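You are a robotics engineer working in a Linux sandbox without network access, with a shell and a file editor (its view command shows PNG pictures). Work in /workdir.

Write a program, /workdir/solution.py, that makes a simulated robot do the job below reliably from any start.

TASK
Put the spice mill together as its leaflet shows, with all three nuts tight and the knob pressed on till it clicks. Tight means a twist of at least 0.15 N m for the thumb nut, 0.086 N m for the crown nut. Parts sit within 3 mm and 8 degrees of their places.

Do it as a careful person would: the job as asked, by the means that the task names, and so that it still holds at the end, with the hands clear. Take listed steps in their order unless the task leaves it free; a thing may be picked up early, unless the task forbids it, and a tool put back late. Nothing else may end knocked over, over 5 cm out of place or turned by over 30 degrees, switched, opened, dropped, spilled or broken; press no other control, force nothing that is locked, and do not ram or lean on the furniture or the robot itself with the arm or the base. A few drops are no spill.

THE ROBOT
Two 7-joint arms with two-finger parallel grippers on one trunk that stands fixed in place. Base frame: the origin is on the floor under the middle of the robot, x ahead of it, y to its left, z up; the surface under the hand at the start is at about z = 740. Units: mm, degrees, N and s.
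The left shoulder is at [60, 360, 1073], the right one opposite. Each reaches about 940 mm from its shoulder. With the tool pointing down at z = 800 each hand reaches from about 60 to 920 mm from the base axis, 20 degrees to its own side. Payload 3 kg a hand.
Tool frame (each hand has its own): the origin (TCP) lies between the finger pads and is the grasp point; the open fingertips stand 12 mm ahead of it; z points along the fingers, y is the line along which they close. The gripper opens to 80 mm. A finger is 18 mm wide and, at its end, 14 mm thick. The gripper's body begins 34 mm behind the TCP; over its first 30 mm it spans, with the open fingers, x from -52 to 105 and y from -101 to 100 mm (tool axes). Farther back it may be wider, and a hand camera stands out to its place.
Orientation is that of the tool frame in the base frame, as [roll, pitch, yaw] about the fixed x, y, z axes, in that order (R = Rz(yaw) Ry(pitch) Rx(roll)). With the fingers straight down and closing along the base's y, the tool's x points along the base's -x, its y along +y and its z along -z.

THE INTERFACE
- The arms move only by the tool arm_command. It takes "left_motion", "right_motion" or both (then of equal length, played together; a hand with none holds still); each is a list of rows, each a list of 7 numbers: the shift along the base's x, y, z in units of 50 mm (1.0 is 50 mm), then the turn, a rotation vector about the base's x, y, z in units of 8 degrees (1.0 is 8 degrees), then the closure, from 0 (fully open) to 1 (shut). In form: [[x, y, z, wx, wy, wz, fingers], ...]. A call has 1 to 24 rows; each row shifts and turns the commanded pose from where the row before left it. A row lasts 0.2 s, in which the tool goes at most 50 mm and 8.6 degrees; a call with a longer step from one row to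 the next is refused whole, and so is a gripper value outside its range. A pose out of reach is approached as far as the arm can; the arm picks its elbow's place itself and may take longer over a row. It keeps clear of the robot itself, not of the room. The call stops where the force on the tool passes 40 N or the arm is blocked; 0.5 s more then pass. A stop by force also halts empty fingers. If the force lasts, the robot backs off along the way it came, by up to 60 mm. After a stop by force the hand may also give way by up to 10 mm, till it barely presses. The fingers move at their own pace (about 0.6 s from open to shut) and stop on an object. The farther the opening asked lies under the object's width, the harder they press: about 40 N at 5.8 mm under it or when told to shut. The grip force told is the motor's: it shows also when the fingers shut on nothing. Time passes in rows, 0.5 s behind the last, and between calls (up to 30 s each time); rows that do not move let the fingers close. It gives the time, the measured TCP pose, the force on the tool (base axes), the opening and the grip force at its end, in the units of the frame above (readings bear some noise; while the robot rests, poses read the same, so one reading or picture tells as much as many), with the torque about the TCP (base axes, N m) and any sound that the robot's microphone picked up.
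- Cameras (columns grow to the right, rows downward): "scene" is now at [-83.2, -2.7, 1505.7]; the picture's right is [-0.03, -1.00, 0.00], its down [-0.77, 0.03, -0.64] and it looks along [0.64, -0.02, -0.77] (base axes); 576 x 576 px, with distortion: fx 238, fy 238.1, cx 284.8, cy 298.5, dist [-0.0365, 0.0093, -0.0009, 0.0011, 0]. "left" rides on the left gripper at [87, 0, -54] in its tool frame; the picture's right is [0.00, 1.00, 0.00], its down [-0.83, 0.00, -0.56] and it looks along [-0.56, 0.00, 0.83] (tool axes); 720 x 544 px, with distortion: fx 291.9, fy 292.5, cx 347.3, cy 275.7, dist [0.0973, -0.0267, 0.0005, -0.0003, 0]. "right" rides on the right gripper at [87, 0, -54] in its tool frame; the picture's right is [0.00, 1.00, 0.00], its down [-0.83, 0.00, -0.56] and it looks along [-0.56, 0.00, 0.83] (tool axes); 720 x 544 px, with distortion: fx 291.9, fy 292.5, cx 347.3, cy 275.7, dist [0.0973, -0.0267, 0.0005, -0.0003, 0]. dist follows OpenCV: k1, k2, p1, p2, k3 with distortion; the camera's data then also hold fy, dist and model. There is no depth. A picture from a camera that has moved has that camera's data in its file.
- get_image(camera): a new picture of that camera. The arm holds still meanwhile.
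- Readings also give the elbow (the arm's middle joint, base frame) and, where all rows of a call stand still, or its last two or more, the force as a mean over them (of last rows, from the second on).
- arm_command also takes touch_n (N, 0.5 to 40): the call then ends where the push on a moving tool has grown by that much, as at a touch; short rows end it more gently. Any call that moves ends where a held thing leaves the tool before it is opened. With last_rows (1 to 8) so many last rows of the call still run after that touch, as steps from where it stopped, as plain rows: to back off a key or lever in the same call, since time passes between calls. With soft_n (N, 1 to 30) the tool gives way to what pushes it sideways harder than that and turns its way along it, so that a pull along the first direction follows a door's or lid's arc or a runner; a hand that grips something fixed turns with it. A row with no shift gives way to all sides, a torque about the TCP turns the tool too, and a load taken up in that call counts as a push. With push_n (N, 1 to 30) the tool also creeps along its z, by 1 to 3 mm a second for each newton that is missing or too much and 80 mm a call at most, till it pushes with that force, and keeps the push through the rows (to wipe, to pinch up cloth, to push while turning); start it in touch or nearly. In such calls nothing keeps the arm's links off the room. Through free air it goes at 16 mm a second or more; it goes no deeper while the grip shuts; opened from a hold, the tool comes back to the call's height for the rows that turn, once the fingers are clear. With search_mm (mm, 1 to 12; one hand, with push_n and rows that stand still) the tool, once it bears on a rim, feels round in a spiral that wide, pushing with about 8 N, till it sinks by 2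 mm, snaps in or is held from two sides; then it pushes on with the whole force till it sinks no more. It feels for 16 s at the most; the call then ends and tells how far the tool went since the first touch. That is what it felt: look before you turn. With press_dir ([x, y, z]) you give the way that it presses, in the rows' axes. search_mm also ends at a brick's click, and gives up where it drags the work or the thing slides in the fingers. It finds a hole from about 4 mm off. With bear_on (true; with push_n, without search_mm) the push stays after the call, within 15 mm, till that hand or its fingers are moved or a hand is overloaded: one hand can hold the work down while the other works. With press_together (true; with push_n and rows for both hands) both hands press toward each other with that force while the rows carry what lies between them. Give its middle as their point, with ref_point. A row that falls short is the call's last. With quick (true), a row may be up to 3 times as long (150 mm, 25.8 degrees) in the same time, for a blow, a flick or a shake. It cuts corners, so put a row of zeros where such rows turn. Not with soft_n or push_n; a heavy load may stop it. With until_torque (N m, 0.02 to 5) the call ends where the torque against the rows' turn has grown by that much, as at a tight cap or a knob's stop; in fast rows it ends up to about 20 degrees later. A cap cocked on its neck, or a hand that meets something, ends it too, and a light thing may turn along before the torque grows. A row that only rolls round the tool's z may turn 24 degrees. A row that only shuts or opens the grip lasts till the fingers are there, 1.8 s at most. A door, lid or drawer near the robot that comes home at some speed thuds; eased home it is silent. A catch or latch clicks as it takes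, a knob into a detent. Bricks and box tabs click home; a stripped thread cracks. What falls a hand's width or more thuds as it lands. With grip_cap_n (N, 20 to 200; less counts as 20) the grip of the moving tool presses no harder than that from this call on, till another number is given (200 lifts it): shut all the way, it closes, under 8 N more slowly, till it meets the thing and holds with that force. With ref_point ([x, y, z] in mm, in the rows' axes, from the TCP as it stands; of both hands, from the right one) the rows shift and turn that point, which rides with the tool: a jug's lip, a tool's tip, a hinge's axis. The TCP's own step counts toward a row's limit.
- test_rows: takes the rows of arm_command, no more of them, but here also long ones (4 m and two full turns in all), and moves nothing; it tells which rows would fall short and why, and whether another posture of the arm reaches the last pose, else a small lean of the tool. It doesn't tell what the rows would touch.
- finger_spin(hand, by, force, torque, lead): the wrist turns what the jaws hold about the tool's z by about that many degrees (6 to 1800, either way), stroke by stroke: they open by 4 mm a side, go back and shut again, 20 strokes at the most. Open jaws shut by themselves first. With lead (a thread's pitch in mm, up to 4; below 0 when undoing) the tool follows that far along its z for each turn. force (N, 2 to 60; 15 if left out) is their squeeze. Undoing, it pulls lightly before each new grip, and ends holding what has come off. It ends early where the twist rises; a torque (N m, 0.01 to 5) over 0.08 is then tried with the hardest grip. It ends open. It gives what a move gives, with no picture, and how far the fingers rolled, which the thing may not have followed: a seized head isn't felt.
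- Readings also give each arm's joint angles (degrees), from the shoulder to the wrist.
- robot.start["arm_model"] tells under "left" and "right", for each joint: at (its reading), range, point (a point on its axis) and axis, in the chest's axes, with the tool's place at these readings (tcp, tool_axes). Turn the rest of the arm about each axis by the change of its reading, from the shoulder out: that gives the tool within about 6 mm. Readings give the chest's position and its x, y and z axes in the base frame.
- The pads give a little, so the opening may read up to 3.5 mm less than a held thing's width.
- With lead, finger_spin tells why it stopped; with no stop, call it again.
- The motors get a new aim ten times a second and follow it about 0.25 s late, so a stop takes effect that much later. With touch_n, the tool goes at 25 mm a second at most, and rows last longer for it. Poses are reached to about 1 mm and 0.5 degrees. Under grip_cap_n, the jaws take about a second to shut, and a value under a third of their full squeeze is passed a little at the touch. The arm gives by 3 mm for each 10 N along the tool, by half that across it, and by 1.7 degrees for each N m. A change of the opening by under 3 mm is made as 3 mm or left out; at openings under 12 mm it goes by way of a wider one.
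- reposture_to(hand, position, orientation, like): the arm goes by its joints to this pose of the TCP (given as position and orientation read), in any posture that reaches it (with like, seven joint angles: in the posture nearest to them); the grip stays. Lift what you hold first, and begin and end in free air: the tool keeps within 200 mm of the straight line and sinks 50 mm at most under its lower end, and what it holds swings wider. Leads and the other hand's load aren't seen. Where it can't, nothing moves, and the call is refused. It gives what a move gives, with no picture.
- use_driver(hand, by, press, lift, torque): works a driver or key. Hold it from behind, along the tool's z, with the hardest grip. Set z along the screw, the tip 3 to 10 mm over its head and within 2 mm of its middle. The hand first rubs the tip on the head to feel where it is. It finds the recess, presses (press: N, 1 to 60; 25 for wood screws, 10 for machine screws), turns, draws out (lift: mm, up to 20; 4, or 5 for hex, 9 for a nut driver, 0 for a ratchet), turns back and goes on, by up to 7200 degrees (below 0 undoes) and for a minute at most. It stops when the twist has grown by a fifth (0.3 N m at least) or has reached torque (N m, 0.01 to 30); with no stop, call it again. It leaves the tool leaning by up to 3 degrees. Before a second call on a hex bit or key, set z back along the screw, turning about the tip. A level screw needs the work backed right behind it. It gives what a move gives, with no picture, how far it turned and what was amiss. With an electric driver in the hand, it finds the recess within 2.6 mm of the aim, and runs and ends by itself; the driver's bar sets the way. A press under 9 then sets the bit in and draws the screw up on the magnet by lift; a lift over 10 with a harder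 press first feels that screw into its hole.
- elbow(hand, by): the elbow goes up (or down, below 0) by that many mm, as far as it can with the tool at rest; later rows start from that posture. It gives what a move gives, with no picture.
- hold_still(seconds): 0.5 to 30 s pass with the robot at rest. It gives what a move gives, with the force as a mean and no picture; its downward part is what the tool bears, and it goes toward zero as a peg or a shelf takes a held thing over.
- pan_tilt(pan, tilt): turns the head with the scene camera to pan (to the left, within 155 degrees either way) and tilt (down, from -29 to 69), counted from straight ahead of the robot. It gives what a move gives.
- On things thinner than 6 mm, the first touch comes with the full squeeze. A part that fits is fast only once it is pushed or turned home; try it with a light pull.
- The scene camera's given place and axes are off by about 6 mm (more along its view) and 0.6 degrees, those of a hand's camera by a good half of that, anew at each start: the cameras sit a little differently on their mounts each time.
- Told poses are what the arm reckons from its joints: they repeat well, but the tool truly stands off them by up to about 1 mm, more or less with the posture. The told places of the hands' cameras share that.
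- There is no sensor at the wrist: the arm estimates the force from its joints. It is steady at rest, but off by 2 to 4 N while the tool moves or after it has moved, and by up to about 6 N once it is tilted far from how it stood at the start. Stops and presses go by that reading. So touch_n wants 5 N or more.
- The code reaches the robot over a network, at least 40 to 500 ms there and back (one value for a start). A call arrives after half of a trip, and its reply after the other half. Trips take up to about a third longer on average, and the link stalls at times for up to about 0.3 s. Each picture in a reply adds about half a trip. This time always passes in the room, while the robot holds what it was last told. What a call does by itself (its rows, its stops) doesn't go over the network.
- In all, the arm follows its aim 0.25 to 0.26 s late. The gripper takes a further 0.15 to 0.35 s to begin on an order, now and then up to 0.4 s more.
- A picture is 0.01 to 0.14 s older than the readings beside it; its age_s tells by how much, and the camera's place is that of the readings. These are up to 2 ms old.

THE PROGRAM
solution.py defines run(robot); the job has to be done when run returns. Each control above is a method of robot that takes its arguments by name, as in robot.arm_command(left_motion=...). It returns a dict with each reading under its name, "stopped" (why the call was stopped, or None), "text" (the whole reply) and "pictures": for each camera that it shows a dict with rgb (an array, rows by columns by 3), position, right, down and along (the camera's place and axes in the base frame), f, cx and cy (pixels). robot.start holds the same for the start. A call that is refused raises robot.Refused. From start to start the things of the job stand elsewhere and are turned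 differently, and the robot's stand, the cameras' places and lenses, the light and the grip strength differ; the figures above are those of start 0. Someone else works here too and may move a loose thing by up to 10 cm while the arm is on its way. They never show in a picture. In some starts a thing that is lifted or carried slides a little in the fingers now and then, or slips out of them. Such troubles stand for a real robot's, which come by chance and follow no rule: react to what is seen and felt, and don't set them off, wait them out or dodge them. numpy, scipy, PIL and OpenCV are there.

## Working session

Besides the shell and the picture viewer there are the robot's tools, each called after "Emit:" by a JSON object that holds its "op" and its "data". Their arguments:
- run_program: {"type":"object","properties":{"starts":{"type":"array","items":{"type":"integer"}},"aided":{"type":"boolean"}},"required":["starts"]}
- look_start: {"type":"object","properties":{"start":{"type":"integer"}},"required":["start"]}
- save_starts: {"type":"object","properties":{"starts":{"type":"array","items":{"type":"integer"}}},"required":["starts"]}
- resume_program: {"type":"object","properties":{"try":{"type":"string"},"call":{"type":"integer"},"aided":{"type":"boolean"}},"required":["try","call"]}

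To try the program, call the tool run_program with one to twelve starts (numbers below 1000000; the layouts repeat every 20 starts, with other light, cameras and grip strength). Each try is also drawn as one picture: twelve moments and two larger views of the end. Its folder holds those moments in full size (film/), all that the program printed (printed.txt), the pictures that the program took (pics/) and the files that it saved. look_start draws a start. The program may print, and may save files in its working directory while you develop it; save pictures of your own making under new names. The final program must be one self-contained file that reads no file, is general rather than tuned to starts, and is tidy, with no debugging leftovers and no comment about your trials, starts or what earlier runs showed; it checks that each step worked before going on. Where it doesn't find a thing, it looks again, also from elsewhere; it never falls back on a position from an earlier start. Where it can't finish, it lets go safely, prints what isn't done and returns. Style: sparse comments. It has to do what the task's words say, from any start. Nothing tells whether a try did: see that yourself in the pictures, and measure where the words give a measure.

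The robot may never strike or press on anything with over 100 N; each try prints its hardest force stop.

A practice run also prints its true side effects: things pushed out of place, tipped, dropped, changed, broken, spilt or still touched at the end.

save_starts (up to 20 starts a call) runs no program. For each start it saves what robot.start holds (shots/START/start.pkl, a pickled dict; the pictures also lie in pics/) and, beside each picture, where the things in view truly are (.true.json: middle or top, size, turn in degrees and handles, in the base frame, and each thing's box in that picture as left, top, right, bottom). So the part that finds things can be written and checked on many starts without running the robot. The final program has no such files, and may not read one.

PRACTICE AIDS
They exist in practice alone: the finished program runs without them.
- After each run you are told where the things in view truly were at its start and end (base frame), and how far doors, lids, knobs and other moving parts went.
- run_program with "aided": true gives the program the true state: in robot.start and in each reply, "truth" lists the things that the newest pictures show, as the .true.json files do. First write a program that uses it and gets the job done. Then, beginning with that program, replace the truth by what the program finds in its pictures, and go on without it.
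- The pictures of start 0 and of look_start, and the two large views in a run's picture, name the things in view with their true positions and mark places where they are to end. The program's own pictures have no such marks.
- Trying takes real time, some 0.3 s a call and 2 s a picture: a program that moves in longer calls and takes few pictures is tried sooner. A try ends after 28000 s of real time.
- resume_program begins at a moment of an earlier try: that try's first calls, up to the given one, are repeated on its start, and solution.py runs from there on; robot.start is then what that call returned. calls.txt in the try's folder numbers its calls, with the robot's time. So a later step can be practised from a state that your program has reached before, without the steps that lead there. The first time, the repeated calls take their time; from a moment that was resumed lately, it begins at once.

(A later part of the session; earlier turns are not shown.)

View /workdir/runs/026_start0/sheet0.jpg

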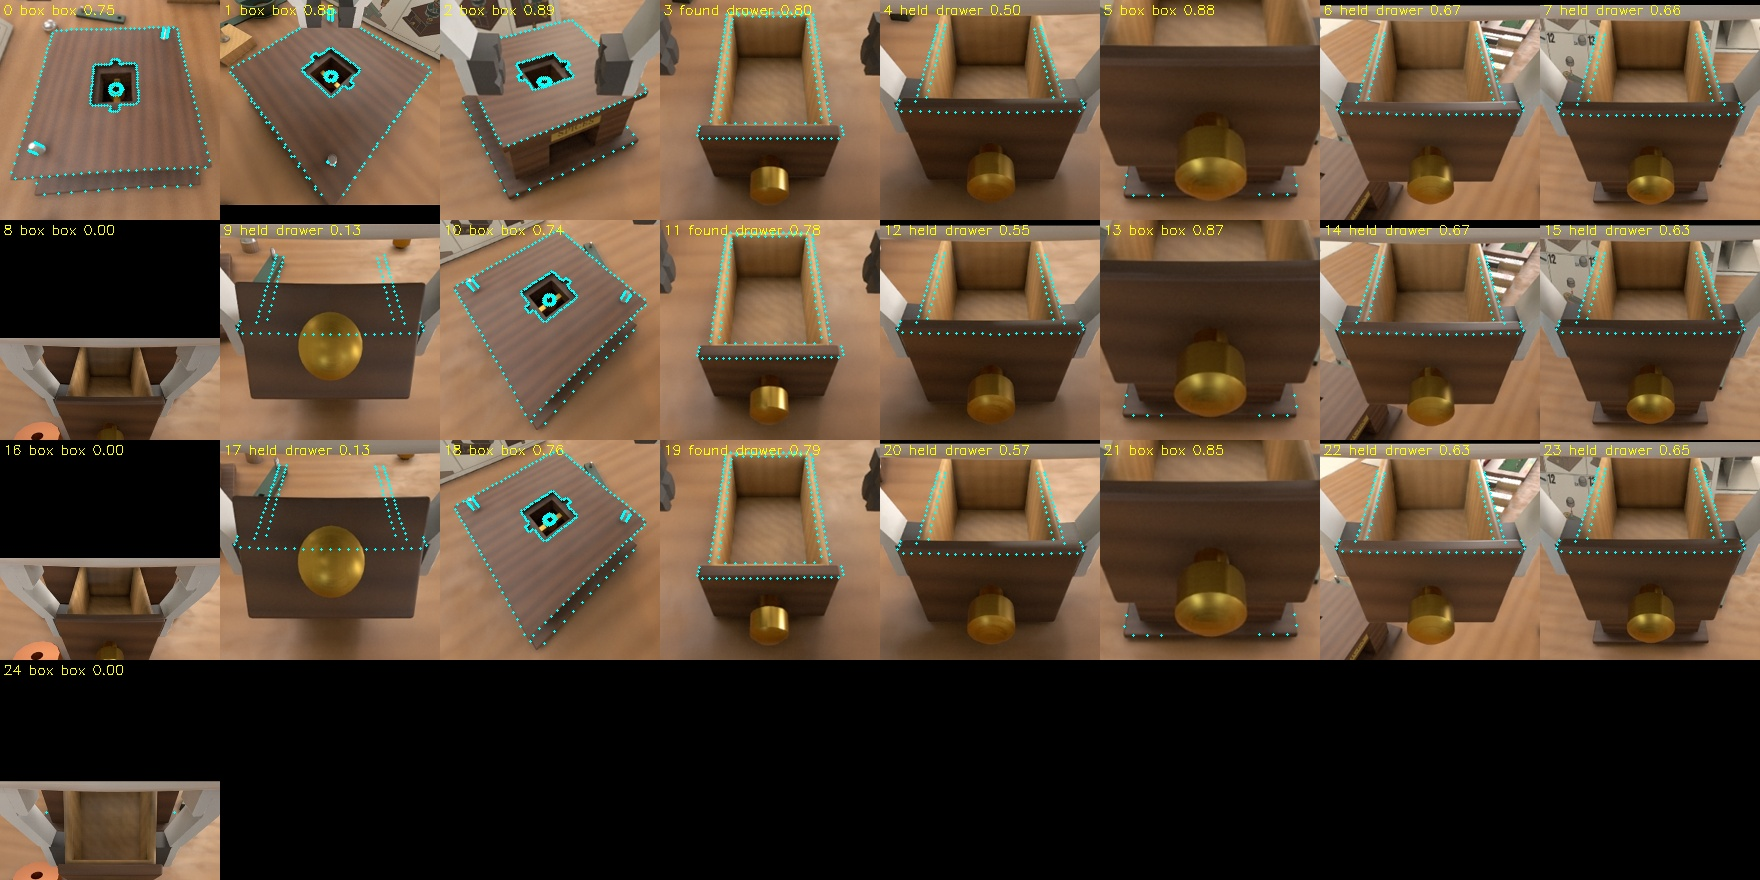

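```bash
cd /workdir && git status --short | head; git log --oneline | head -5; wc -l src/*.py; cat build.sh; cat ed.py
```

```text
   292 src/a_shapes.py
   204 src/b_vision.py
   145 src/c_arm.py
   117 src/d_bench.py
    35 src/dev.py
   149 src/e_chart.py
    11 src/ex1.py
    16 src/ex10.py
    41 src/ex11.py
    40 src/ex12.py
    28 src/ex13.py
    16 src/ex14.py
    26 src/ex2.py
    24 src/ex3.py
    18 src/ex4.py
    17 src/ex5.py
    38 src/ex6.py
    20 src/ex7.py
    17 src/ex8.py
    11 src/ex9.py
    38 src/ex_base.py
    54 src/exlib.py
   144 src/f_survey.py
   230 src/g_hands.py
   144 src/h_box.py
   397 src/j_steps.py
  2272 total
#!/bin/bash
cd /workdir; cat src/[a-z]_*.py ${1:+src/dev.py} "$@" > solution.py; python3 -m py_compile solution.py
def edit(p, *pairs):
    p='/workdir/src/'+p; s=open(p).read()
    for a,b in pairs:
        assert s.count(a)>=1,(p,a)
        s=s.replace(a,b)
    open(p,'w').write(s)
def between(p,a,b,new):
    p='/workdir/src/'+p; s=open(p).read(); i=s.index(a); j=s.index(b,i) if b else len(s)
    open(p,'w').write(s[:i]+new+s[j:])bash: git: command not found
bash: git: command not found
```

```bash
cd /workdir && cat src/a_shapes.py src/b_vision.py
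```

```text
"""Assembles the spice mill in the order of its leaflet. Units: mm, degrees, N."""
import collections
import functools
import heapq
import itertools

import cv2
import numpy as np
from scipy.ndimage import distance_transform_edt
from scipy.spatial.transform import Rotation

TABLE = 740.0
UP = np.array([0.0, 0.0, 1.0])


class Failed(Exception):
    """A step did not work."""


class Undone(Failed):
    """The step before has to be done again."""


# ---------------------------------------------------------------- poses

def frame(position=(0, 0, 0), rotation=None):
    pose = np.eye(4)
    pose[:3, 3] = position
    if rotation is not None:
        pose[:3, :3] = rotation
    return pose


def shift(x=0.0, y=0.0, z=0.0):
    return frame((x, y, z))


def turn(x=0.0, y=0.0, z=0.0):
    return frame(rotation=Rotation.from_rotvec([x, y, z], degrees=True).as_matrix())


def standing(x, y, yaw=0.0, height=0.0):
    return shift(x, y, TABLE + height) @ turn(z=yaw)


def inverse(pose):
    return frame(-pose[:3, :3].T @ pose[:3, 3], pose[:3, :3].T)


def apply(pose, points):
    return np.asarray(points, float) @ pose[:3, :3].T + pose[:3, 3]


def spot(pose):
    return pose[:3, 3].copy()


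def bearing(vector):
    return float(np.degrees(np.arctan2(vector[1], vector[0])))


def yaw_of(pose):
    return bearing(pose[:3, 0])


def facing(tool):
    return bearing(tool[:3, 1]) - 90


def tilt_of(pose):
    return float(np.degrees(np.arccos(np.clip(pose[2, 2], -1, 1))))


def heading(angle):
    return np.array([np.cos(np.radians(angle)), np.sin(np.radians(angle)), 0.0])


def wrap(angle, period=360.0):
    return (angle + period / 2) % period - period / 2


def norm(vector):
    return float(np.linalg.norm(vector))


def apart(a, b):
    return norm(a[:2, 3] - b[:2, 3])


def rotation_between(a, b):
    return Rotation.from_matrix(b[:3, :3] @ a[:3, :3].T).as_rotvec(degrees=True)


def raised(pose, by):
    return shift(z=by) @ pose


def rolled(pose, by):
    return frame(spot(pose)) @ turn(z=by) @ frame(rotation=pose[:3, :3])


def lean_of(tool):
    return 180 - tilt_of(tool)


def tool_at(position, yaw, pitch=0.0):
    """The camera looks toward yaw; a positive pitch swings the fingers that way too."""
    return frame(position) @ turn(z=yaw) @ turn(y=180 - pitch)


# ---------------------------------------------------------------- shapes

class Block:
    def __init__(self, x0, x1, y0, y1, z0, z1):
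        self.low, self.high = np.sort([[x0, y0, z0], [x1, y1, z1]], axis=0).astype(float)

    def distance(self, points):
        out = np.maximum(self.low - points, points - self.high)
        return np.linalg.norm(np.maximum(out, 0), axis=-1) + np.minimum(out.max(-1), 0)

    def skin(self, step):
        lines = [np.linspace(a, b, int(np.ceil((b - a) / step)) + 1) for a, b in zip(self.low, self.high)]
        points = np.stack(np.meshgrid(*lines), -1).reshape(-1, 3)
        return points[self.distance(points) > -0.01]


class Round:
    def __init__(self, z0, z1, r0, r1=None, at=(0, 0), outline=False):
        self.z0, self.z1, self.r0, self.r1 = z0, z1, r0, r0 if r1 is None else r1
        self.at, self.outline = np.array(at, float), outline

    def distance(self, points):
        z = points[..., 2]
        radial = np.linalg.norm(points[..., :2] - self.at, axis=-1) - np.interp(z, [self.z0, self.z1], [self.r0, self.r1])
        axial = np.maximum(self.z0 - z, z - self.z1)
        return np.hypot(np.maximum(radial, 0), np.maximum(axial, 0)) + np.minimum(np.maximum(radial, axial), 0)

    def skin(self, step):
        shares = np.linspace(0, 1, int(np.ceil((self.z1 - self.z0) / step)) + 1)
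        rings = [(self.r0 + (self.r1 - self.r0) * s, self.z0 + (self.z1 - self.z0) * s) for s in shares]
        return np.vstack([circle(r, z, max(6, int(6.3 * r / step)), self.at)[:, :3] for r, z in rings])

    def silhouette(self, eye):
        away = eye[:2] - self.at
        slope = (self.r1 - self.r0) / (self.z1 - self.z0)
        cosine = (self.r0 + slope * (eye[2] - self.z0)) / max(norm(away), 1e-6)
        if abs(cosine) > 0.95:
            return []
        sides = [heading(bearing(away) + s * np.degrees(np.arccos(cosine)))[:2] for s in (1, -1)]
        count = int(np.clip((self.z1 - self.z0) / 1.5, 3, 14))
        return [line([*(self.at + u * self.r0), self.z0], [*(self.at + u * self.r1), self.z1], count) for u in sides]


def line(a, b, count=10):
    """Edge samples, each a point and its tangent."""
    a, b = np.array(a, float), np.array(b, float)
    shares = (np.arange(count)[:, None] + 0.75) / (count + 0.5)
    return np.hstack([a + (b - a) * shares, np.tile((b - a) / norm(b - a), (count, 1))])


def circle(radius, z, count=32, at=(0, 0)):
    a = np.linspace(0, 2 * np.pi, count, endpoint=False)
    return np.column_stack([at[0] + radius * np.cos(a), at[1] + radius * np.sin(a), z + 0 * a, -np.sin(a), np.cos(a), 0 * a])


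def chain(corners, z, step):
    return np.vstack([line([*a, z], [*b, z], max(3, int(norm(np.subtract(a, b)) / step)))
                      for a, b in zip(corners, corners[1:])])


def rectangle(x0, x1, y0, y1, z, step):
    return chain([(x0, y0), (x1, y0), (x1, y1), (x0, y1), (x0, y0)], z, step)


def both_ends(edges):
    return np.vstack([edges, edges * [-1, -1, 1, -1, -1, 1]])


class Shape:
    """Solids for hiding and collisions, edges for fitting; period is its symmetry about z (0: round)."""

    def __init__(self, solids, edges=(), voids=(), period=0):
        self.solids, self.voids, self.period = solids, voids, period
        self.edges = np.vstack(edges) if len(edges) else np.zeros((0, 6))
        self.skin = np.vstack([s.skin(8) for s in solids])
        self.low, self.high = self.skin.min(0), self.skin.max(0)
        self.middle, self.height = (self.low + self.high) / 2, self.high[2]
        self.radius = np.linalg.norm(self.skin[:, :2], axis=1).max()

    def distance(self, points):
        distance = np.min([s.distance(points) for s in self.solids], axis=0)
        for void in self.voids:
            distance = np.maximum(distance, -void.distance(points))
        return distance

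    def contour(self, eye):
        sides = [e for s in self.solids if isinstance(s, Round) and s.outline for e in s.silhouette(eye)]
        return np.vstack([self.edges] + sides)


def bored(height, radius, bore, extra=()):
    return Shape([Round(0, height, radius, outline=height > 10)],
                 [circle(radius - 0.15, height, 36), circle(bore, height, 24), *extra], [Round(-1, height + 1, bore)])


LID = 78.0
BUSH = 64.0
TIP = 152.0
STUDS = ((58.3, -58.3), (-58.3, 58.3))
CRANK_THROW = 72.0

SHAPES = {
    'box': Shape(
        [Block(-85, 85, -85, 85, 0, 8), Block(-69, 69, -69, 69, 8, 70), Block(-76, 76, -76, 76, 70, LID)]
        + [Round(LID, 96, 3, at=s, outline=True) for s in STUDS],
        [rectangle(-76, 76, -76, 76, LID, 6), rectangle(-85, 85, -85, 85, 8, 14),
         both_ends(chain([(-23.1, 4.2), (-23.1, 23.1), (23.1, 23.1), (23.1, 4.2)], LID, 3)),
         both_ends(chain([(23.1, 4.2), (29.2, 4.2), (29.2, -4.2), (23.1, -4.2)], LID, 2)),
         circle(7.5, BUSH, 20), circle(4.5, BUSH, 14)],
        [Block(-23.1, 23.1, -23.1, 23.1, 70, 80), Block(-29.2, 29.2, -4.2, 4.2, 70, 80),
         Block(-17, 17, -17, 17, 60, 72), Block(-30.3, 30.3, -70, 36, 9, 48)], period=180),
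    'drawer': Shape(
        [Block(-29, 29, 0, 100, 0, 35), Block(-32, 32, -8, 0, 0, 39.5), Block(-9, 9, -29, -8, 10, 28)],
        [chain([(29, 2), (29, 100), (-29, 100), (-29, 2)], 35, 4), rectangle(-25, 25, 4, 96, 35, 5),
         chain([(32, 0), (32, -8), (-32, -8), (-32, 0)], 39.5, 3)],
        [Block(-25, 25, 4, 96, 4, 40)], period=360),
    'drawer knob': Shape([Round(0, 8, 3, outline=True), Round(8, 18, 9, outline=True)], [circle(9, 8, 24), circle(9, 18, 24)]),
    'block': Shape([Block(-30, 30, -30, 30, 0, 22)], [rectangle(-30, 30, -30, 30, 22, 4)], period=90),
    'spindle': Shape(
        [Round(0, 16, 4.2, outline=True), Round(16, 18, 7.5), Round(18, 84, 4.5, outline=True),
         Block(-3.2, 3.2, -3.2, 3.2, 84, 92), Round(92, 103, 2.9, outline=True)],
        [circle(7.5, 18, 24)], period=90),
    'square': Shape(
        [Block(-3.2, 3.2, -3.2, 3.2, 85, 92), Round(92, 103, 2.9, outline=True)],
        [rectangle(-3.2, 3.2, -3.2, 3.2, 92, 0.8)]
        + [line((x, y, 85.5), (x, y, 92), 7) for x in (-3.2, 3.2) for y in (-3.2, 3.2)], period=90),
    'cone': Shape([Round(0, 6, 14.9), Round(6, 20, 14.9, 11.5, outline=True)],
                  [circle(11.5, 20, 36), circle(4.75, 20, 24), circle(14.9, 0, 20)], [Round(-1, 21, 4.75)]),
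    'ring': Shape(
        [Round(0, 16, 22.3), Block(-28.1, 28.1, -3.55, 3.55, 0, 8)],
        [circle(22.2, 16, 44), circle(16.65, 16, 36),
         both_ends(chain([(22.5, 3.55), (28.1, 3.55), (28.1, -3.55), (22.5, -3.55)], 7.8, 1.2))],
        [Round(-1, 17, 16.65)], period=180),
    'spacer': bored(20, 8, 4.7),
    'hopper': Shape(
        [Round(0, 3, 34), Round(3, 34, 26, 43.6), Block(-93.4, 93.4, -10.9, 10.9, 0, 3.4),
         Block(-40, 40, -6, 6, 30, 36), Round(30, 42, 10.5)],
        [circle(43.6, 34.2, 44), circle(40.5, 34.2, 36), circle(10.5, 41.8, 24), circle(4.85, 41.8, 20),
         both_ends(chain([(46, 10.9), (93.4, 10.9), (93.4, -10.9), (46, -10.9)], 3.4, 3.5)),
         both_ends(circle(3.9, 3.4, 12, (82.5, 0))),
         both_ends(line((13, 6, 36), (38, 6, 36), 7)), both_ends(line((13, -6, 36), (38, -6, 36), 7))],
        [Round(3, 34.1, 23, 40.5)], period=180),
    'thumb nut': Shape([Round(0, 4, 6), Round(4, 14, 12.2, outline=True)], [circle(12.1, 14, 36), circle(2.8, 14, 20)]),
    'washer': bored(5, 11, 4.7),
    'collar': bored(8, 18.8, 4.75),
    'crank': Shape(
        [Block(-10, 82, -9, 9, 0, 8), Round(8, 20, 3, at=(CRANK_THROW, 0), outline=True)],
        [rectangle(-10, 82, -9, 9, 7.8, 2.5), rectangle(-3.5, 3.5, -3.5, 3.5, 8, 1.4)], period=360),
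    'crown nut': Shape([Round(0, 12, 11.4, outline=True), Round(12, 16, 10.5, 8.5), Round(16, 19, 8.5, 3)],
                       [circle(11.3, 12, 40), circle(11.4, 0, 24)]),
    'knob': Shape(
        [Round(0, 13, 9.3, outline=True), Round(13, 18, 9.3, 13, outline=True),
         Round(18, 29, 13, outline=True), Round(29, 34, 13, 7.6, outline=True)],
        [circle(9.2, 0, 20), circle(3, 0, 10), circle(9.3, 13, 16), circle(13, 29, 20), circle(7.6, 34, 16)]),
}


WRIST = Shape([Round(-70, -35, 45, 75), Round(-35, 70, 75)])
FAR = 30.0


def gap(a, pose_a, b, pose_b):
    """The distance between two shapes, counted up to FAR."""
    least = FAR
    for one, other, relative in ((a, b, inverse(pose_b) @ pose_a), (b, a, inverse(pose_a) @ pose_b)):
        points = apply(relative, one.skin)
        points = points[((points > other.low - FAR) & (points < other.high + FAR)).all(1)]
        if len(points):
            least = min(least, float(other.distance(points).min()))
    return least


@functools.lru_cache(None)
def hand_shape(width):
    """The gripper in its tool frame: z runs along the fingers."""
    w = width / 2
    fingers = [b for s in (1, -1) for b in (
        Block(-9, 9, s * w, s * (w + 14), -5, 12), Block(-9.5, 9.5, s * (w + 9), s * (w + 21), -15, -5),
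        Block(-10.5, 10.5, s * (w + 12), s * (w + 27), -34, -15))]
    return Shape(fingers + [
        Block(-21, 21, -101, 101, -105, -34), Block(-53, -21, -17, 17, -82, -43), Block(21, 75, -6, 6, -97, -70),
        Block(73, 110, -16, 16, -84, -47), Round(-250, -105, 47)])


# ---------------------------------------------------------------- fitting shapes to pictures

MARCH = np.concatenate([[1.0, 1.8, 2.8, 4.0], np.arange(6.0, 130.0, 3.0)])


class View:
    """One picture of a hand's camera; hiders are (shape, pose) that stand in the way."""

    def __init__(self, picture, arm):
        self.picture, self.arm, self.tool = picture, arm, arm.pose
        self.hand = [(hand_shape(round(arm.width)), self.tool)]
        self.hiders = []
        self.told = frame(picture['position'], np.column_stack([picture['right'], picture['down'], picture['along']]))
        self.pose = self.told @ arm.mount
        self.size = np.array(picture['rgb'].shape[1::-1])
        self.image = cv2.GaussianBlur(np.log(picture['rgb'].astype(np.float32) + 25), (0, 0), 0.7)
        self.floor = 0.025 + 2 * float(np.median(np.linalg.norm(np.diff(self.image[::4], axis=1), axis=2)))
        self.tensors = {}

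    def pixels(self, points):
        p = (points - self.pose[:3, 3]) @ self.pose[:3, :3]
        depth = np.maximum(p[..., 2], 1.0)
        x, y = np.clip(p[..., 0] / depth, -1.7, 1.7), np.clip(p[..., 1] / depth, -1.4, 1.4)
        k1, k2, p1, p2, k3 = self.picture['dist']
        r2 = x * x + y * y
        r = np.minimum(r2, 2.6)
        radial = 1 + r * (k1 + r * (k2 + r * k3))
        u = self.picture['f'] * (x * radial + 2 * p1 * x * y + p2 * (r2 + 2 * x * x)) + self.picture['cx']
        v = self.picture['fy'] * (y * radial + p1 * (r2 + 2 * y * y) + 2 * p2 * x * y) + self.picture['cy']
        return np.stack([u, v], -1)

    def within(self, pixels):
        return ((pixels > 4) & (pixels < self.size - 5)).all(-1)

    def sample(self, pixels, image=None):
        image = self.image if image is None else image
        flat = pixels.reshape(-1, 2).astype(np.float32)
        if not len(flat):
            return np.zeros((*pixels.shape[:-1], image.shape[2]), np.float32)
        padded = np.resize(flat, (-(-len(flat) // 512) * 512, 2)).reshape(-1, 512, 2)
        values = cv2.remap(image, padded, None, cv2.INTER_LINEAR, borderMode=cv2.BORDER_REPLICATE)
        return values.reshape(-1, image.shape[2])[:len(flat)].reshape(*pixels.shape[:-1], image.shape[2])

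    def scale(self, point):
        """Millimetres per pixel at a point."""
        return max(float((point - spot(self.pose)) @ self.pose[:3, 2]), 30.0) / self.picture['f']

    def wood(self):
        """The table's colour in this picture."""
        points = np.stack(np.meshgrid(np.arange(350, 800, 8), np.arange(-380, 300, 8), [TABLE]), -1).reshape(-1, 3)
        pixels = self.pixels(points)
        pixels = pixels[self.within(pixels)]
        colours = self.sample(pixels[self.mask()[tuple(pixels.astype(int).T[::-1])] > 0])
        return np.median(colours if len(colours) else self.image.reshape(-1, 3), axis=0)

    def tint(self, colours):
        return (colours - self.wood) @ np.float32([[1, -0.5, 1 / 3], [0, 1, 1 / 3], [-1, -0.5, 1 / 3]])

    def mask(self):
        """1 at the pixels that neither the hand nor a hider covers."""
        mask = np.pad(np.ones(self.size[::-1] - 24, np.uint8), 12)
        for shape, pose in self.hand + self.hiders:
            for solid in shape.solids:
                points = apply(pose, solid.skin(12))
                points = points[(points - spot(self.pose)) @ self.pose[:3, 2] > 15]
                if len(points) > 2:
                    hull = cv2.convexHull(self.pixels(points).astype(np.int32))
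                    cv2.fillConvexPoly(mask, hull, 0)
                    cv2.polylines(mask, [hull], True, 0, int(np.clip(8 / self.scale(points.mean(0)), 4, 30)))
        return mask

    def sees(self, points, own=None):
        eye = spot(self.pose)
        rays = eye - points
        length = np.linalg.norm(rays, axis=1, keepdims=True)
        rays = rays / length
        seen = self.within(self.pixels(points))
        if own is not None:
            shape, pose = own
            seen &= shape.distance(apply(inverse(pose), points[:, None] + MARCH[:, None] * rays[:, None])).min(1) > -0.45
        shares = np.linspace(0, 1, 40)[:, None]
        for shape, pose in self.hand + self.hiders:
            local, local_eye = apply(inverse(pose), points), apply(inverse(pose), eye)
            way = (local_eye - local) / length
            ends = (np.stack([shape.low - 1, shape.high + 1])[:, None] - local) / np.where(way == 0, 1e-9, way)
            near = np.maximum(ends.min(0).max(1), 1.5)
            far = np.minimum(ends.max(0).min(1), length[:, 0] - 32)
            hit = seen & (far > near)
            if hit.any():
                steps = near[hit, None, None] + shares * (far - near)[hit, None, None]
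                seen[hit] = shape.distance(local[hit, None] + steps * way[hit, None]).min(1) > 0.3
        return seen

    def edges(self, shape, pose):
        """The shape's edge samples that show in this picture, in the shape's frame."""
        edges = shape.contour(apply(inverse(pose), spot(self.pose)))
        return edges[self.sees(apply(pose, edges[:, :3]), (shape, pose))]

    def normals(self, points, tangents):
        pixels = self.pixels(points)
        along = self.pixels(points + 0.1 * tangents) - pixels
        along /= np.linalg.norm(along, axis=-1, keepdims=True) + 1e-9
        return pixels, np.stack([-along[..., 1], along[..., 0]], -1)

    def strength(self, pixels, normals, blur):
        """From 0 to 1: how clearly an edge with these normals runs through these pixels."""
        if blur not in self.tensors:
            gx, gy = (cv2.Sobel(self.image, cv2.CV_32F, *order, scale=0.125) for order in ((1, 0), (0, 1)))
            tensor = np.dstack([(gx * gx).sum(2), (gx * gy).sum(2), (gy * gy).sum(2)])
            self.tensors[blur] = cv2.GaussianBlur(tensor, (0, 0), blur)
        xx, xy, yy = np.moveaxis(self.sample(pixels, self.tensors[blur]), -1, 0)
        across = xx * normals[..., 0] ** 2 + 2 * xy * normals[..., 0] * normals[..., 1] + yy * normals[..., 1] ** 2
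        across, along = np.sqrt(np.maximum(across, 0)), np.sqrt(np.maximum(xx + yy - across, 0))
        return np.maximum(across - along, 0) / (across + 2 * self.floor) * self.within(pixels)

    def snap(self, pixels, normals, reach):
        """The offset along each normal to the nearest clear edge, and a weight for it."""
        offsets = np.arange(-reach - 1, reach + 1.01, 0.5)
        along = normals[:, None, ::-1] * [1, -1]
        track = pixels[:, None] + offsets[:, None] * normals[:, None]
        profile = sum(self.sample(track + k * along) for k in (-1, 0, 1)) / 3
        slope, offsets = np.linalg.norm(profile[:, 2:] - profile[:, :-2], axis=2), offsets[1:-1]
        peak = (slope[:, 1:-1] >= slope[:, :-2]) & (slope[:, 1:-1] >= slope[:, 2:])
        best = np.argmax(peak * slope[:, 1:-1] * np.exp(-0.5 * (offsets[1:-1] / (0.7 * reach)) ** 2), 1)
        rows = np.arange(len(best))
        a, b, c = (slope[rows, best + k] for k in range(3))
        found = offsets[best + 1] + 0.5 * np.clip(0.5 * (a - c) / (a - 2 * b + c - 1e-9), -1, 1)
        return found, peak[rows, best] * np.clip((b - 0.5 * self.floor) / (1.5 * self.floor), 0, 1)


def rate(views, shape, pose, moves, blur):
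    """The edge score of the shape after each of the moves, which are poses in its own frame."""
    total, count = np.zeros(len(moves)), 0
    poses = pose @ np.asarray(moves)
    for view in views:
        edges = view.edges(shape, pose)
        if len(edges) < 8:
            continue
        points = edges[:, :3] @ poses[:, :3, :3].transpose(0, 2, 1) + poses[:, None, :3, 3]
        tangents = edges[:, 3:] @ poses[:, :3, :3].transpose(0, 2, 1)
        total += view.strength(*view.normals(points, tangents), blur).sum(1)
        count += len(edges)
    return total / max(count, 40)


def sweep(views, shape, pose, reach, step, yaws=(0,), axes=np.eye(3)[:2]):
    """The best pose on a grid along two axes and over the yaws, with its score."""
    offsets = np.arange(-np.floor(reach / step), np.floor(reach / step) + 1) * step
    grid = np.array([a * axes[0] + b * axes[1] for a in offsets for b in offsets if np.hypot(a, b) <= reach + step / 2])
    blur = round(float(np.clip(0.5 * step / min(v.scale(spot(pose)) for v in views), 0.6, 4)) * 2) / 2
    best = (-1.0, pose)
    for yaw in yaws:
        pivot = apply(pose, shape.middle)
        start = frame(pivot) @ turn(z=yaw) @ frame(-pivot) @ pose
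        moves = np.tile(np.eye(4), (len(grid), 1, 1))
        moves[:, :3, 3] = grid @ start[:3, :3]
        scores = rate(views, shape, start, moves, blur)
        if scores.max() > best[0]:
            best = (float(scores.max()), start @ moves[scores.argmax()])
    return best[1], best[0]


UPRIGHT = (20, 20, 0.7, 0.01, 0.01, 20)


def refine(views, shape, pose, spread, axes=np.eye(3), pivot=(0, 0, 0), reaches=(3, 2, 1.5, 1.5), mount=False):
    """Fits the pose to the edges. spread holds the prior's three shifts and turns along axes; with mount, the
    camera's seat is fitted too. Returns the pose and the share of the edge samples that found their edge."""
    weight = 1 / np.square([*spread] + ([3, 3, 3, 0.4, 0.4, 0.4] if mount else []))
    total, support = np.zeros(len(weight)), 0.0
    for reach in reaches:
        centre = apply(pose, pivot)
        rows, gaps, trust = [], [], []
        for view in views:
            edges = view.edges(shape, pose)
            if not len(edges):
                continue
            points = apply(pose, edges[:, :3])
            pixels, normals = view.normals(points, edges[:, 3:] @ pose[:3, :3].T)
            found, clear = view.snap(pixels, normals, reach)
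            pull = np.column_stack([((view.pixels(points + 0.1 * e) - pixels) * normals).sum(1) * 10 for e in np.eye(3)])
            row = [pull @ axes, np.radians(np.cross(points - centre, pull)) @ axes]
            if mount:
                row += [-pull @ view.pose[:3, :3], -np.radians(np.cross(points - spot(view.pose), pull)) @ view.pose[:3, :3]]
            rows.append(np.hstack(row))
            gaps.append(found)
            trust.append(clear)
        if sum(map(len, rows)) < 12:
            return pose, 0.0
        rows, gaps, trust = np.vstack(rows), np.concatenate(gaps), np.concatenate(trust)
        step = np.zeros(len(weight))
        for _ in range(6):
            w = trust / (1 + ((gaps - rows @ step) / (reach / 3)) ** 2)
            step = np.linalg.solve(rows.T @ (rows * w[:, None]) + np.diag(weight), rows.T @ (w * gaps) - weight * total)
        total += step
        support = float((trust * (abs(gaps - rows @ step) < 0.9)).sum() / max(len(trust), 30))
        pose = frame(centre + axes @ step[:3]) @ turn(*(axes @ step[3:6])) @ frame(-centre) @ pose
        if mount:
            for view in views:
                view.pose = view.pose @ frame(step[6:9]) @ turn(*step[9:])
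    return pose, support
```

```bash
cd /workdir && cat src/c_arm.py src/d_bench.py
```

```text
# ---------------------------------------------------------------- one arm

SHOULDERS = {'left': np.array([60.0, 360.0, 1073.0]), 'right': np.array([60.0, -360.0, 1073.0])}
OPEN = 80.0


class Arm:
    def __init__(self, robot, side):
        self.robot, self.side = robot, side
        self.sign = 1 if side == 'left' else -1
        self.shoulder = SHOULDERS[side]
        self.reading = robot.start
        self.aim = self.pose
        self.opening = OPEN
        self.mount = np.eye(4)
        self.stopped = None
        self.other = None
        self.load = self.grasp = self.hold = self.sight = self.origin = None
        self.parked = False

    @property
    def pose(self):
        rotation = Rotation.from_euler('xyz', self.reading[self.side + '_orientation'], degrees=True)
        return frame(self.reading[self.side + '_position'], rotation.as_matrix())

    @property
    def force(self):
        return np.array(self.reading[self.side + '_contact_force'], float)

    @property
    def torque(self):
        return np.array(self.reading[self.side + '_ft_torque'], float)

    @property
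    def width(self):
        return float(self.reading[self.side + '_grip_width'])

    def wrist_angle(self, pose):
        """The turn of the last joint, about; it ranges from -209 to 119."""
        wrist = spot(pose) - 150 * pose[:3, 2]
        return wrap(self.sign * (facing(pose) - bearing(wrist - self.shoulder)) + 45) - 45

    def wrist(self, pose):
        along = pose[:3, 2]
        flange = spot(pose) - 207 * along
        inward = self.shoulder - flange
        inward -= (inward @ along) * along
        return flange + 88 * inward / norm(inward)

    def reaches(self, pose, margin=8.0, roll=0.0):
        stretch = norm(self.wrist(pose) - self.shoulder)
        return 260 < stretch < 712 - margin and abs(self.wrist_angle(pose) + 45) + roll < 160 - min(margin, 8)

    def strain(self, pose):
        """How awkward the pose is: a twisted wrist, a stretched arm, fingers that point back at the robot."""
        backward = max(-pose[:3, 2] @ heading(bearing(spot(pose) - self.shoulder)), 0)
        return abs(self.wrist_angle(pose) + 30) / 40 + norm(self.wrist(pose) - self.shoulder) / 150 + 12 * backward

    def rows(self, start, poses):
        steps = [[*((spot(b) - spot(a)) / 50), *(rotation_between(a, b) / 8)] for a, b in zip([start] + poses, poses)]
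        return [[0.0 if abs(v) < 1e-6 else float(v) for v in step] + [1 - self.opening / OPEN] for step in steps]

    def call(self, name, **arguments):
        self.reading = self.other.reading = getattr(self.robot, name)(**arguments)
        self.stopped = self.reading['stopped']
        if self.stopped:
            self.other.aim = self.other.pose

    def play(self, poses, opening=None, **options):
        """Runs through the poses, a row each. Returns whether it got to the end."""
        if opening is not None:
            self.opening = float(np.clip(opening, 0, OPEN))
        for first in range(0, len(poses), 24):
            batch = poses[first:first + 24]
            self.call('arm_command', **{self.side + '_motion': self.rows(self.aim, batch)}, **options)
            self.aim, self.parked = batch[-1], False
            short = self.side + ' hand out of reach' in self.reading['text']
            if self.stopped or short or 'push_n' in options or 'soft_n' in options:
                self.aim = self.pose
            if self.stopped or short:
                return False
        return True

    def way(self, start, goal, step=45.0):
        """Poses from start to goal in a straight line, the wrist turning the way that its joint allows."""
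        yaws = [facing(start), facing(goal)]
        swing = wrap(bearing(spot(goal) - self.shoulder) - bearing(spot(start) - self.shoulder))
        about = self.sign * (self.wrist_angle(goal) - self.wrist_angle(start)) + swing
        yaw = about + wrap(yaws[1] - yaws[0] - about)
        leans = [turn(z=-y) @ frame(rotation=p[:3, :3]) for y, p in zip(yaws, (start, goal))]
        lean = rotation_between(*leans)
        travel = spot(goal) - spot(start)
        count = int(max(1, np.ceil(norm(travel) / step), np.ceil((abs(yaw) + norm(lean)) / 8.2)))
        return [frame(spot(start) + travel * s) @ turn(z=yaws[0] + yaw * s) @ turn(*(lean * s)) @ leans[0]
                for s in np.arange(1, count + 1) / count]

    def move(self, *goals, step=45.0, opening=None, **options):
        poses, start = [], self.aim
        for goal in goals:
            poses += self.way(start, goal, step)
            start = goal
        return self.play(poses, opening, **options)

    def slide(self, offset, **options):
        return self.move(frame(offset) @ self.aim, **options)

    def settle(self, goal, within=0.25, tries=5):
        """Works off what joint friction leaves of the way to goal, sideways and in the turn."""
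        for _ in range(tries):
            gap, twist = spot(goal) - spot(self.pose), rotation_between(self.pose, goal)
            if norm(gap[:2]) < within and abs(gap[2]) < 0.8 and norm(twist) < 0.4:
                break
            twist = np.clip(twist, -2, 2) * (0.7 if norm(twist) > 0.25 else 0)
            aim = frame(spot(self.aim) + 0.8 * np.clip(gap, -3, 3)) @ turn(*twist) @ frame(rotation=self.aim[:3, :3])
            self.play([aim, aim])

    def grip(self, opening, **options):
        self.play([self.aim], opening, **options)
        for _ in range(3):
            width = self.width
            self.play([self.aim])
            if abs(self.width - width) < 0.3:
                break
        return self.width

    def check_grip(self):
        if self.width < self.grasp.span / 2:
            raise Failed('the %s has left the fingers' % self.load.name)

    def rolls(self, start, by):
        return [rolled(start, by * share) for share in np.linspace(0, 1, int(abs(by) / 22) + 2)[1:]]

    def regrip(self, opening, drop, roll, cap):
        """Opens, sinks, rolls back and shuts again."""
        poses = [self.aim, raised(self.aim, -drop)]
        poses += self.rolls(poses[-1], roll)
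        self.opening = opening
        rows = self.rows(self.aim, poses) + [[0.0] * 6 + [1.0]]
        self.call('arm_command', **{self.side + '_motion': rows}, grip_cap_n=cap)
        self.aim, self.opening = self.pose if self.stopped else poses[-1], 0.0

    def view(self):
        return View(self.robot.get_image(camera=self.side)['pictures'][self.side], self)


# ---------------------------------------------------------------- the table and what stands on it

class Thing:
    def __init__(self, name, pose, shape=None):
        self.name, self.pose, self.shape = name, pose, shape or SHAPES[name]
        self.seat = None

    @property
    def middle(self):
        return apply(self.pose, self.shape.middle)


class Bench:
    """Knows where things are and moves the arms among them."""

    CRUISE = TIP + 16

    def __init__(self, robot):
        self.robot = robot
        self.arms = [Arm(robot, 'left'), Arm(robot, 'right')]
        self.arms[0].other, self.arms[1].other = self.arms[::-1]
        self.things, self.fixtures = [], []

    def named(self, name):
        return [t for t in self.things if t.name == name]

    def loose(self, name):
        things = [t for t in self.named(name) if t.seat is None]
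        if not things:
            raise Failed('the %s is not to be seen' % name)
        return things[0]

    @property
    def box(self):
        return self.loose('box')

    @property
    def mill(self):
        return [self.box] + [t for t in self.things if t.seat is not None]

    @property
    def movable(self):
        return [t for t in self.things if t.seat is None and t.name not in ('box', 'block', 'spindle')]

    def set_box(self, pose):
        self.box.pose = pose
        for thing in self.mill[1:]:
            thing.pose = pose @ thing.seat

    def obstacles(self, skip=()):
        held = [arm.load for arm in self.arms]
        return [t for t in self.things + self.fixtures if t not in skip and t not in held]

    def room(self, shape, pose, skip=()):
        return min([FAR] + [gap(shape, pose, t.shape, t.pose) for t in self.obstacles(skip)
                            if apart(pose, t.pose) < norm(shape.high - shape.low) + t.shape.radius + 2 * FAR])

    def clearance(self, arm, tool, opening, skip=()):
        """The distance of hand and wrist from everything else; only the fingers may come near the table."""
        hand, wrist = hand_shape(round(opening)), arm.wrist(tool)
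        bulk = apply(tool, hand.skin[hand.skin[:, 2] < -30])
        return min(bulk[:, 2].min() - TABLE + 2, wrist[2] - 65 - TABLE,
                   self.room(hand, tool, skip), self.room(WRIST, frame(wrist), skip))

    def lowest(self, arm, tool):
        points = [apply(tool, hand_shape(round(arm.opening)).skin)]
        if arm.load:
            points.append(apply(tool @ arm.hold, arm.load.shape.skin))
        return np.vstack(points)[:, 2].min() - TABLE

    def passable(self, arm, poses, margin):
        return all(arm.reaches(p, -4) and self.clearance(arm, p, arm.opening) > margin
                   and (not arm.load or self.room(arm.load.shape, p @ arm.hold) > margin) for p in poses)

    def route(self, arm, goal):
        """Corner poses of a free way to goal: up, across and down."""
        start = arm.aim
        floor = max(start[2, 3], goal[2, 3])
        if apart(start, goal) > 70:
            floor = max([floor] + [p[2, 3] + self.CRUISE - self.lowest(arm, p) for p in (start, goal)])
        for margin, back, lift in itertools.product((15, 6), (0, 60, 140), (0, 30, 70, 120)):
            ends = [raised(p, floor + lift - p[2, 3]) for p in (start, goal)]
            inner = [frame(back * heading(bearing(arm.shoulder - spot(p)))) @ p for p in ends] if back else []
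            corners = [ends[0], *inner, ends[1]]
            if self.passable(arm, [p for a, b in zip(corners, corners[1:]) for p in arm.way(a, b, 30)][:-1], margin):
                return corners + [goal]
        raise Failed('there is no free way for the %s hand' % arm.side)

    def travel(self, arm, goal, opening=None, alone=True):
        if alone:
            self.park(arm.other)
        if opening is not None:
            arm.opening = opening
        if not arm.move(*self.route(arm, goal)):
            raise Failed('the %s hand was stopped on its way: %s' % (arm.side, arm.stopped or 'out of reach'))

    def rise(self, arm):
        """Lifts the hand clear of everything."""
        height = self.CRUISE + 10 - self.lowest(arm, arm.aim)
        if height > 0:
            arm.slide([0, 0, height], step=25)

    def park(self, arm):
        if not arm.parked:
            self.travel(arm, tool_at([430, 440 * arm.sign, TABLE + 280], 0), alone=False)
            arm.parked = True

    def hide(self, views, target, skip=()):
        """Tells the views what may stand between them and the target."""
        for view in views:
            view.hiders = [(t.shape, t.pose) for t in self.things
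                           if t is not target and t not in skip and t not in [a.load for a in self.arms]]
            if view.arm.load and view.arm.load is not target:
                view.hiders.append((view.arm.load.shape, view.tool @ view.arm.hold))
        return views
```

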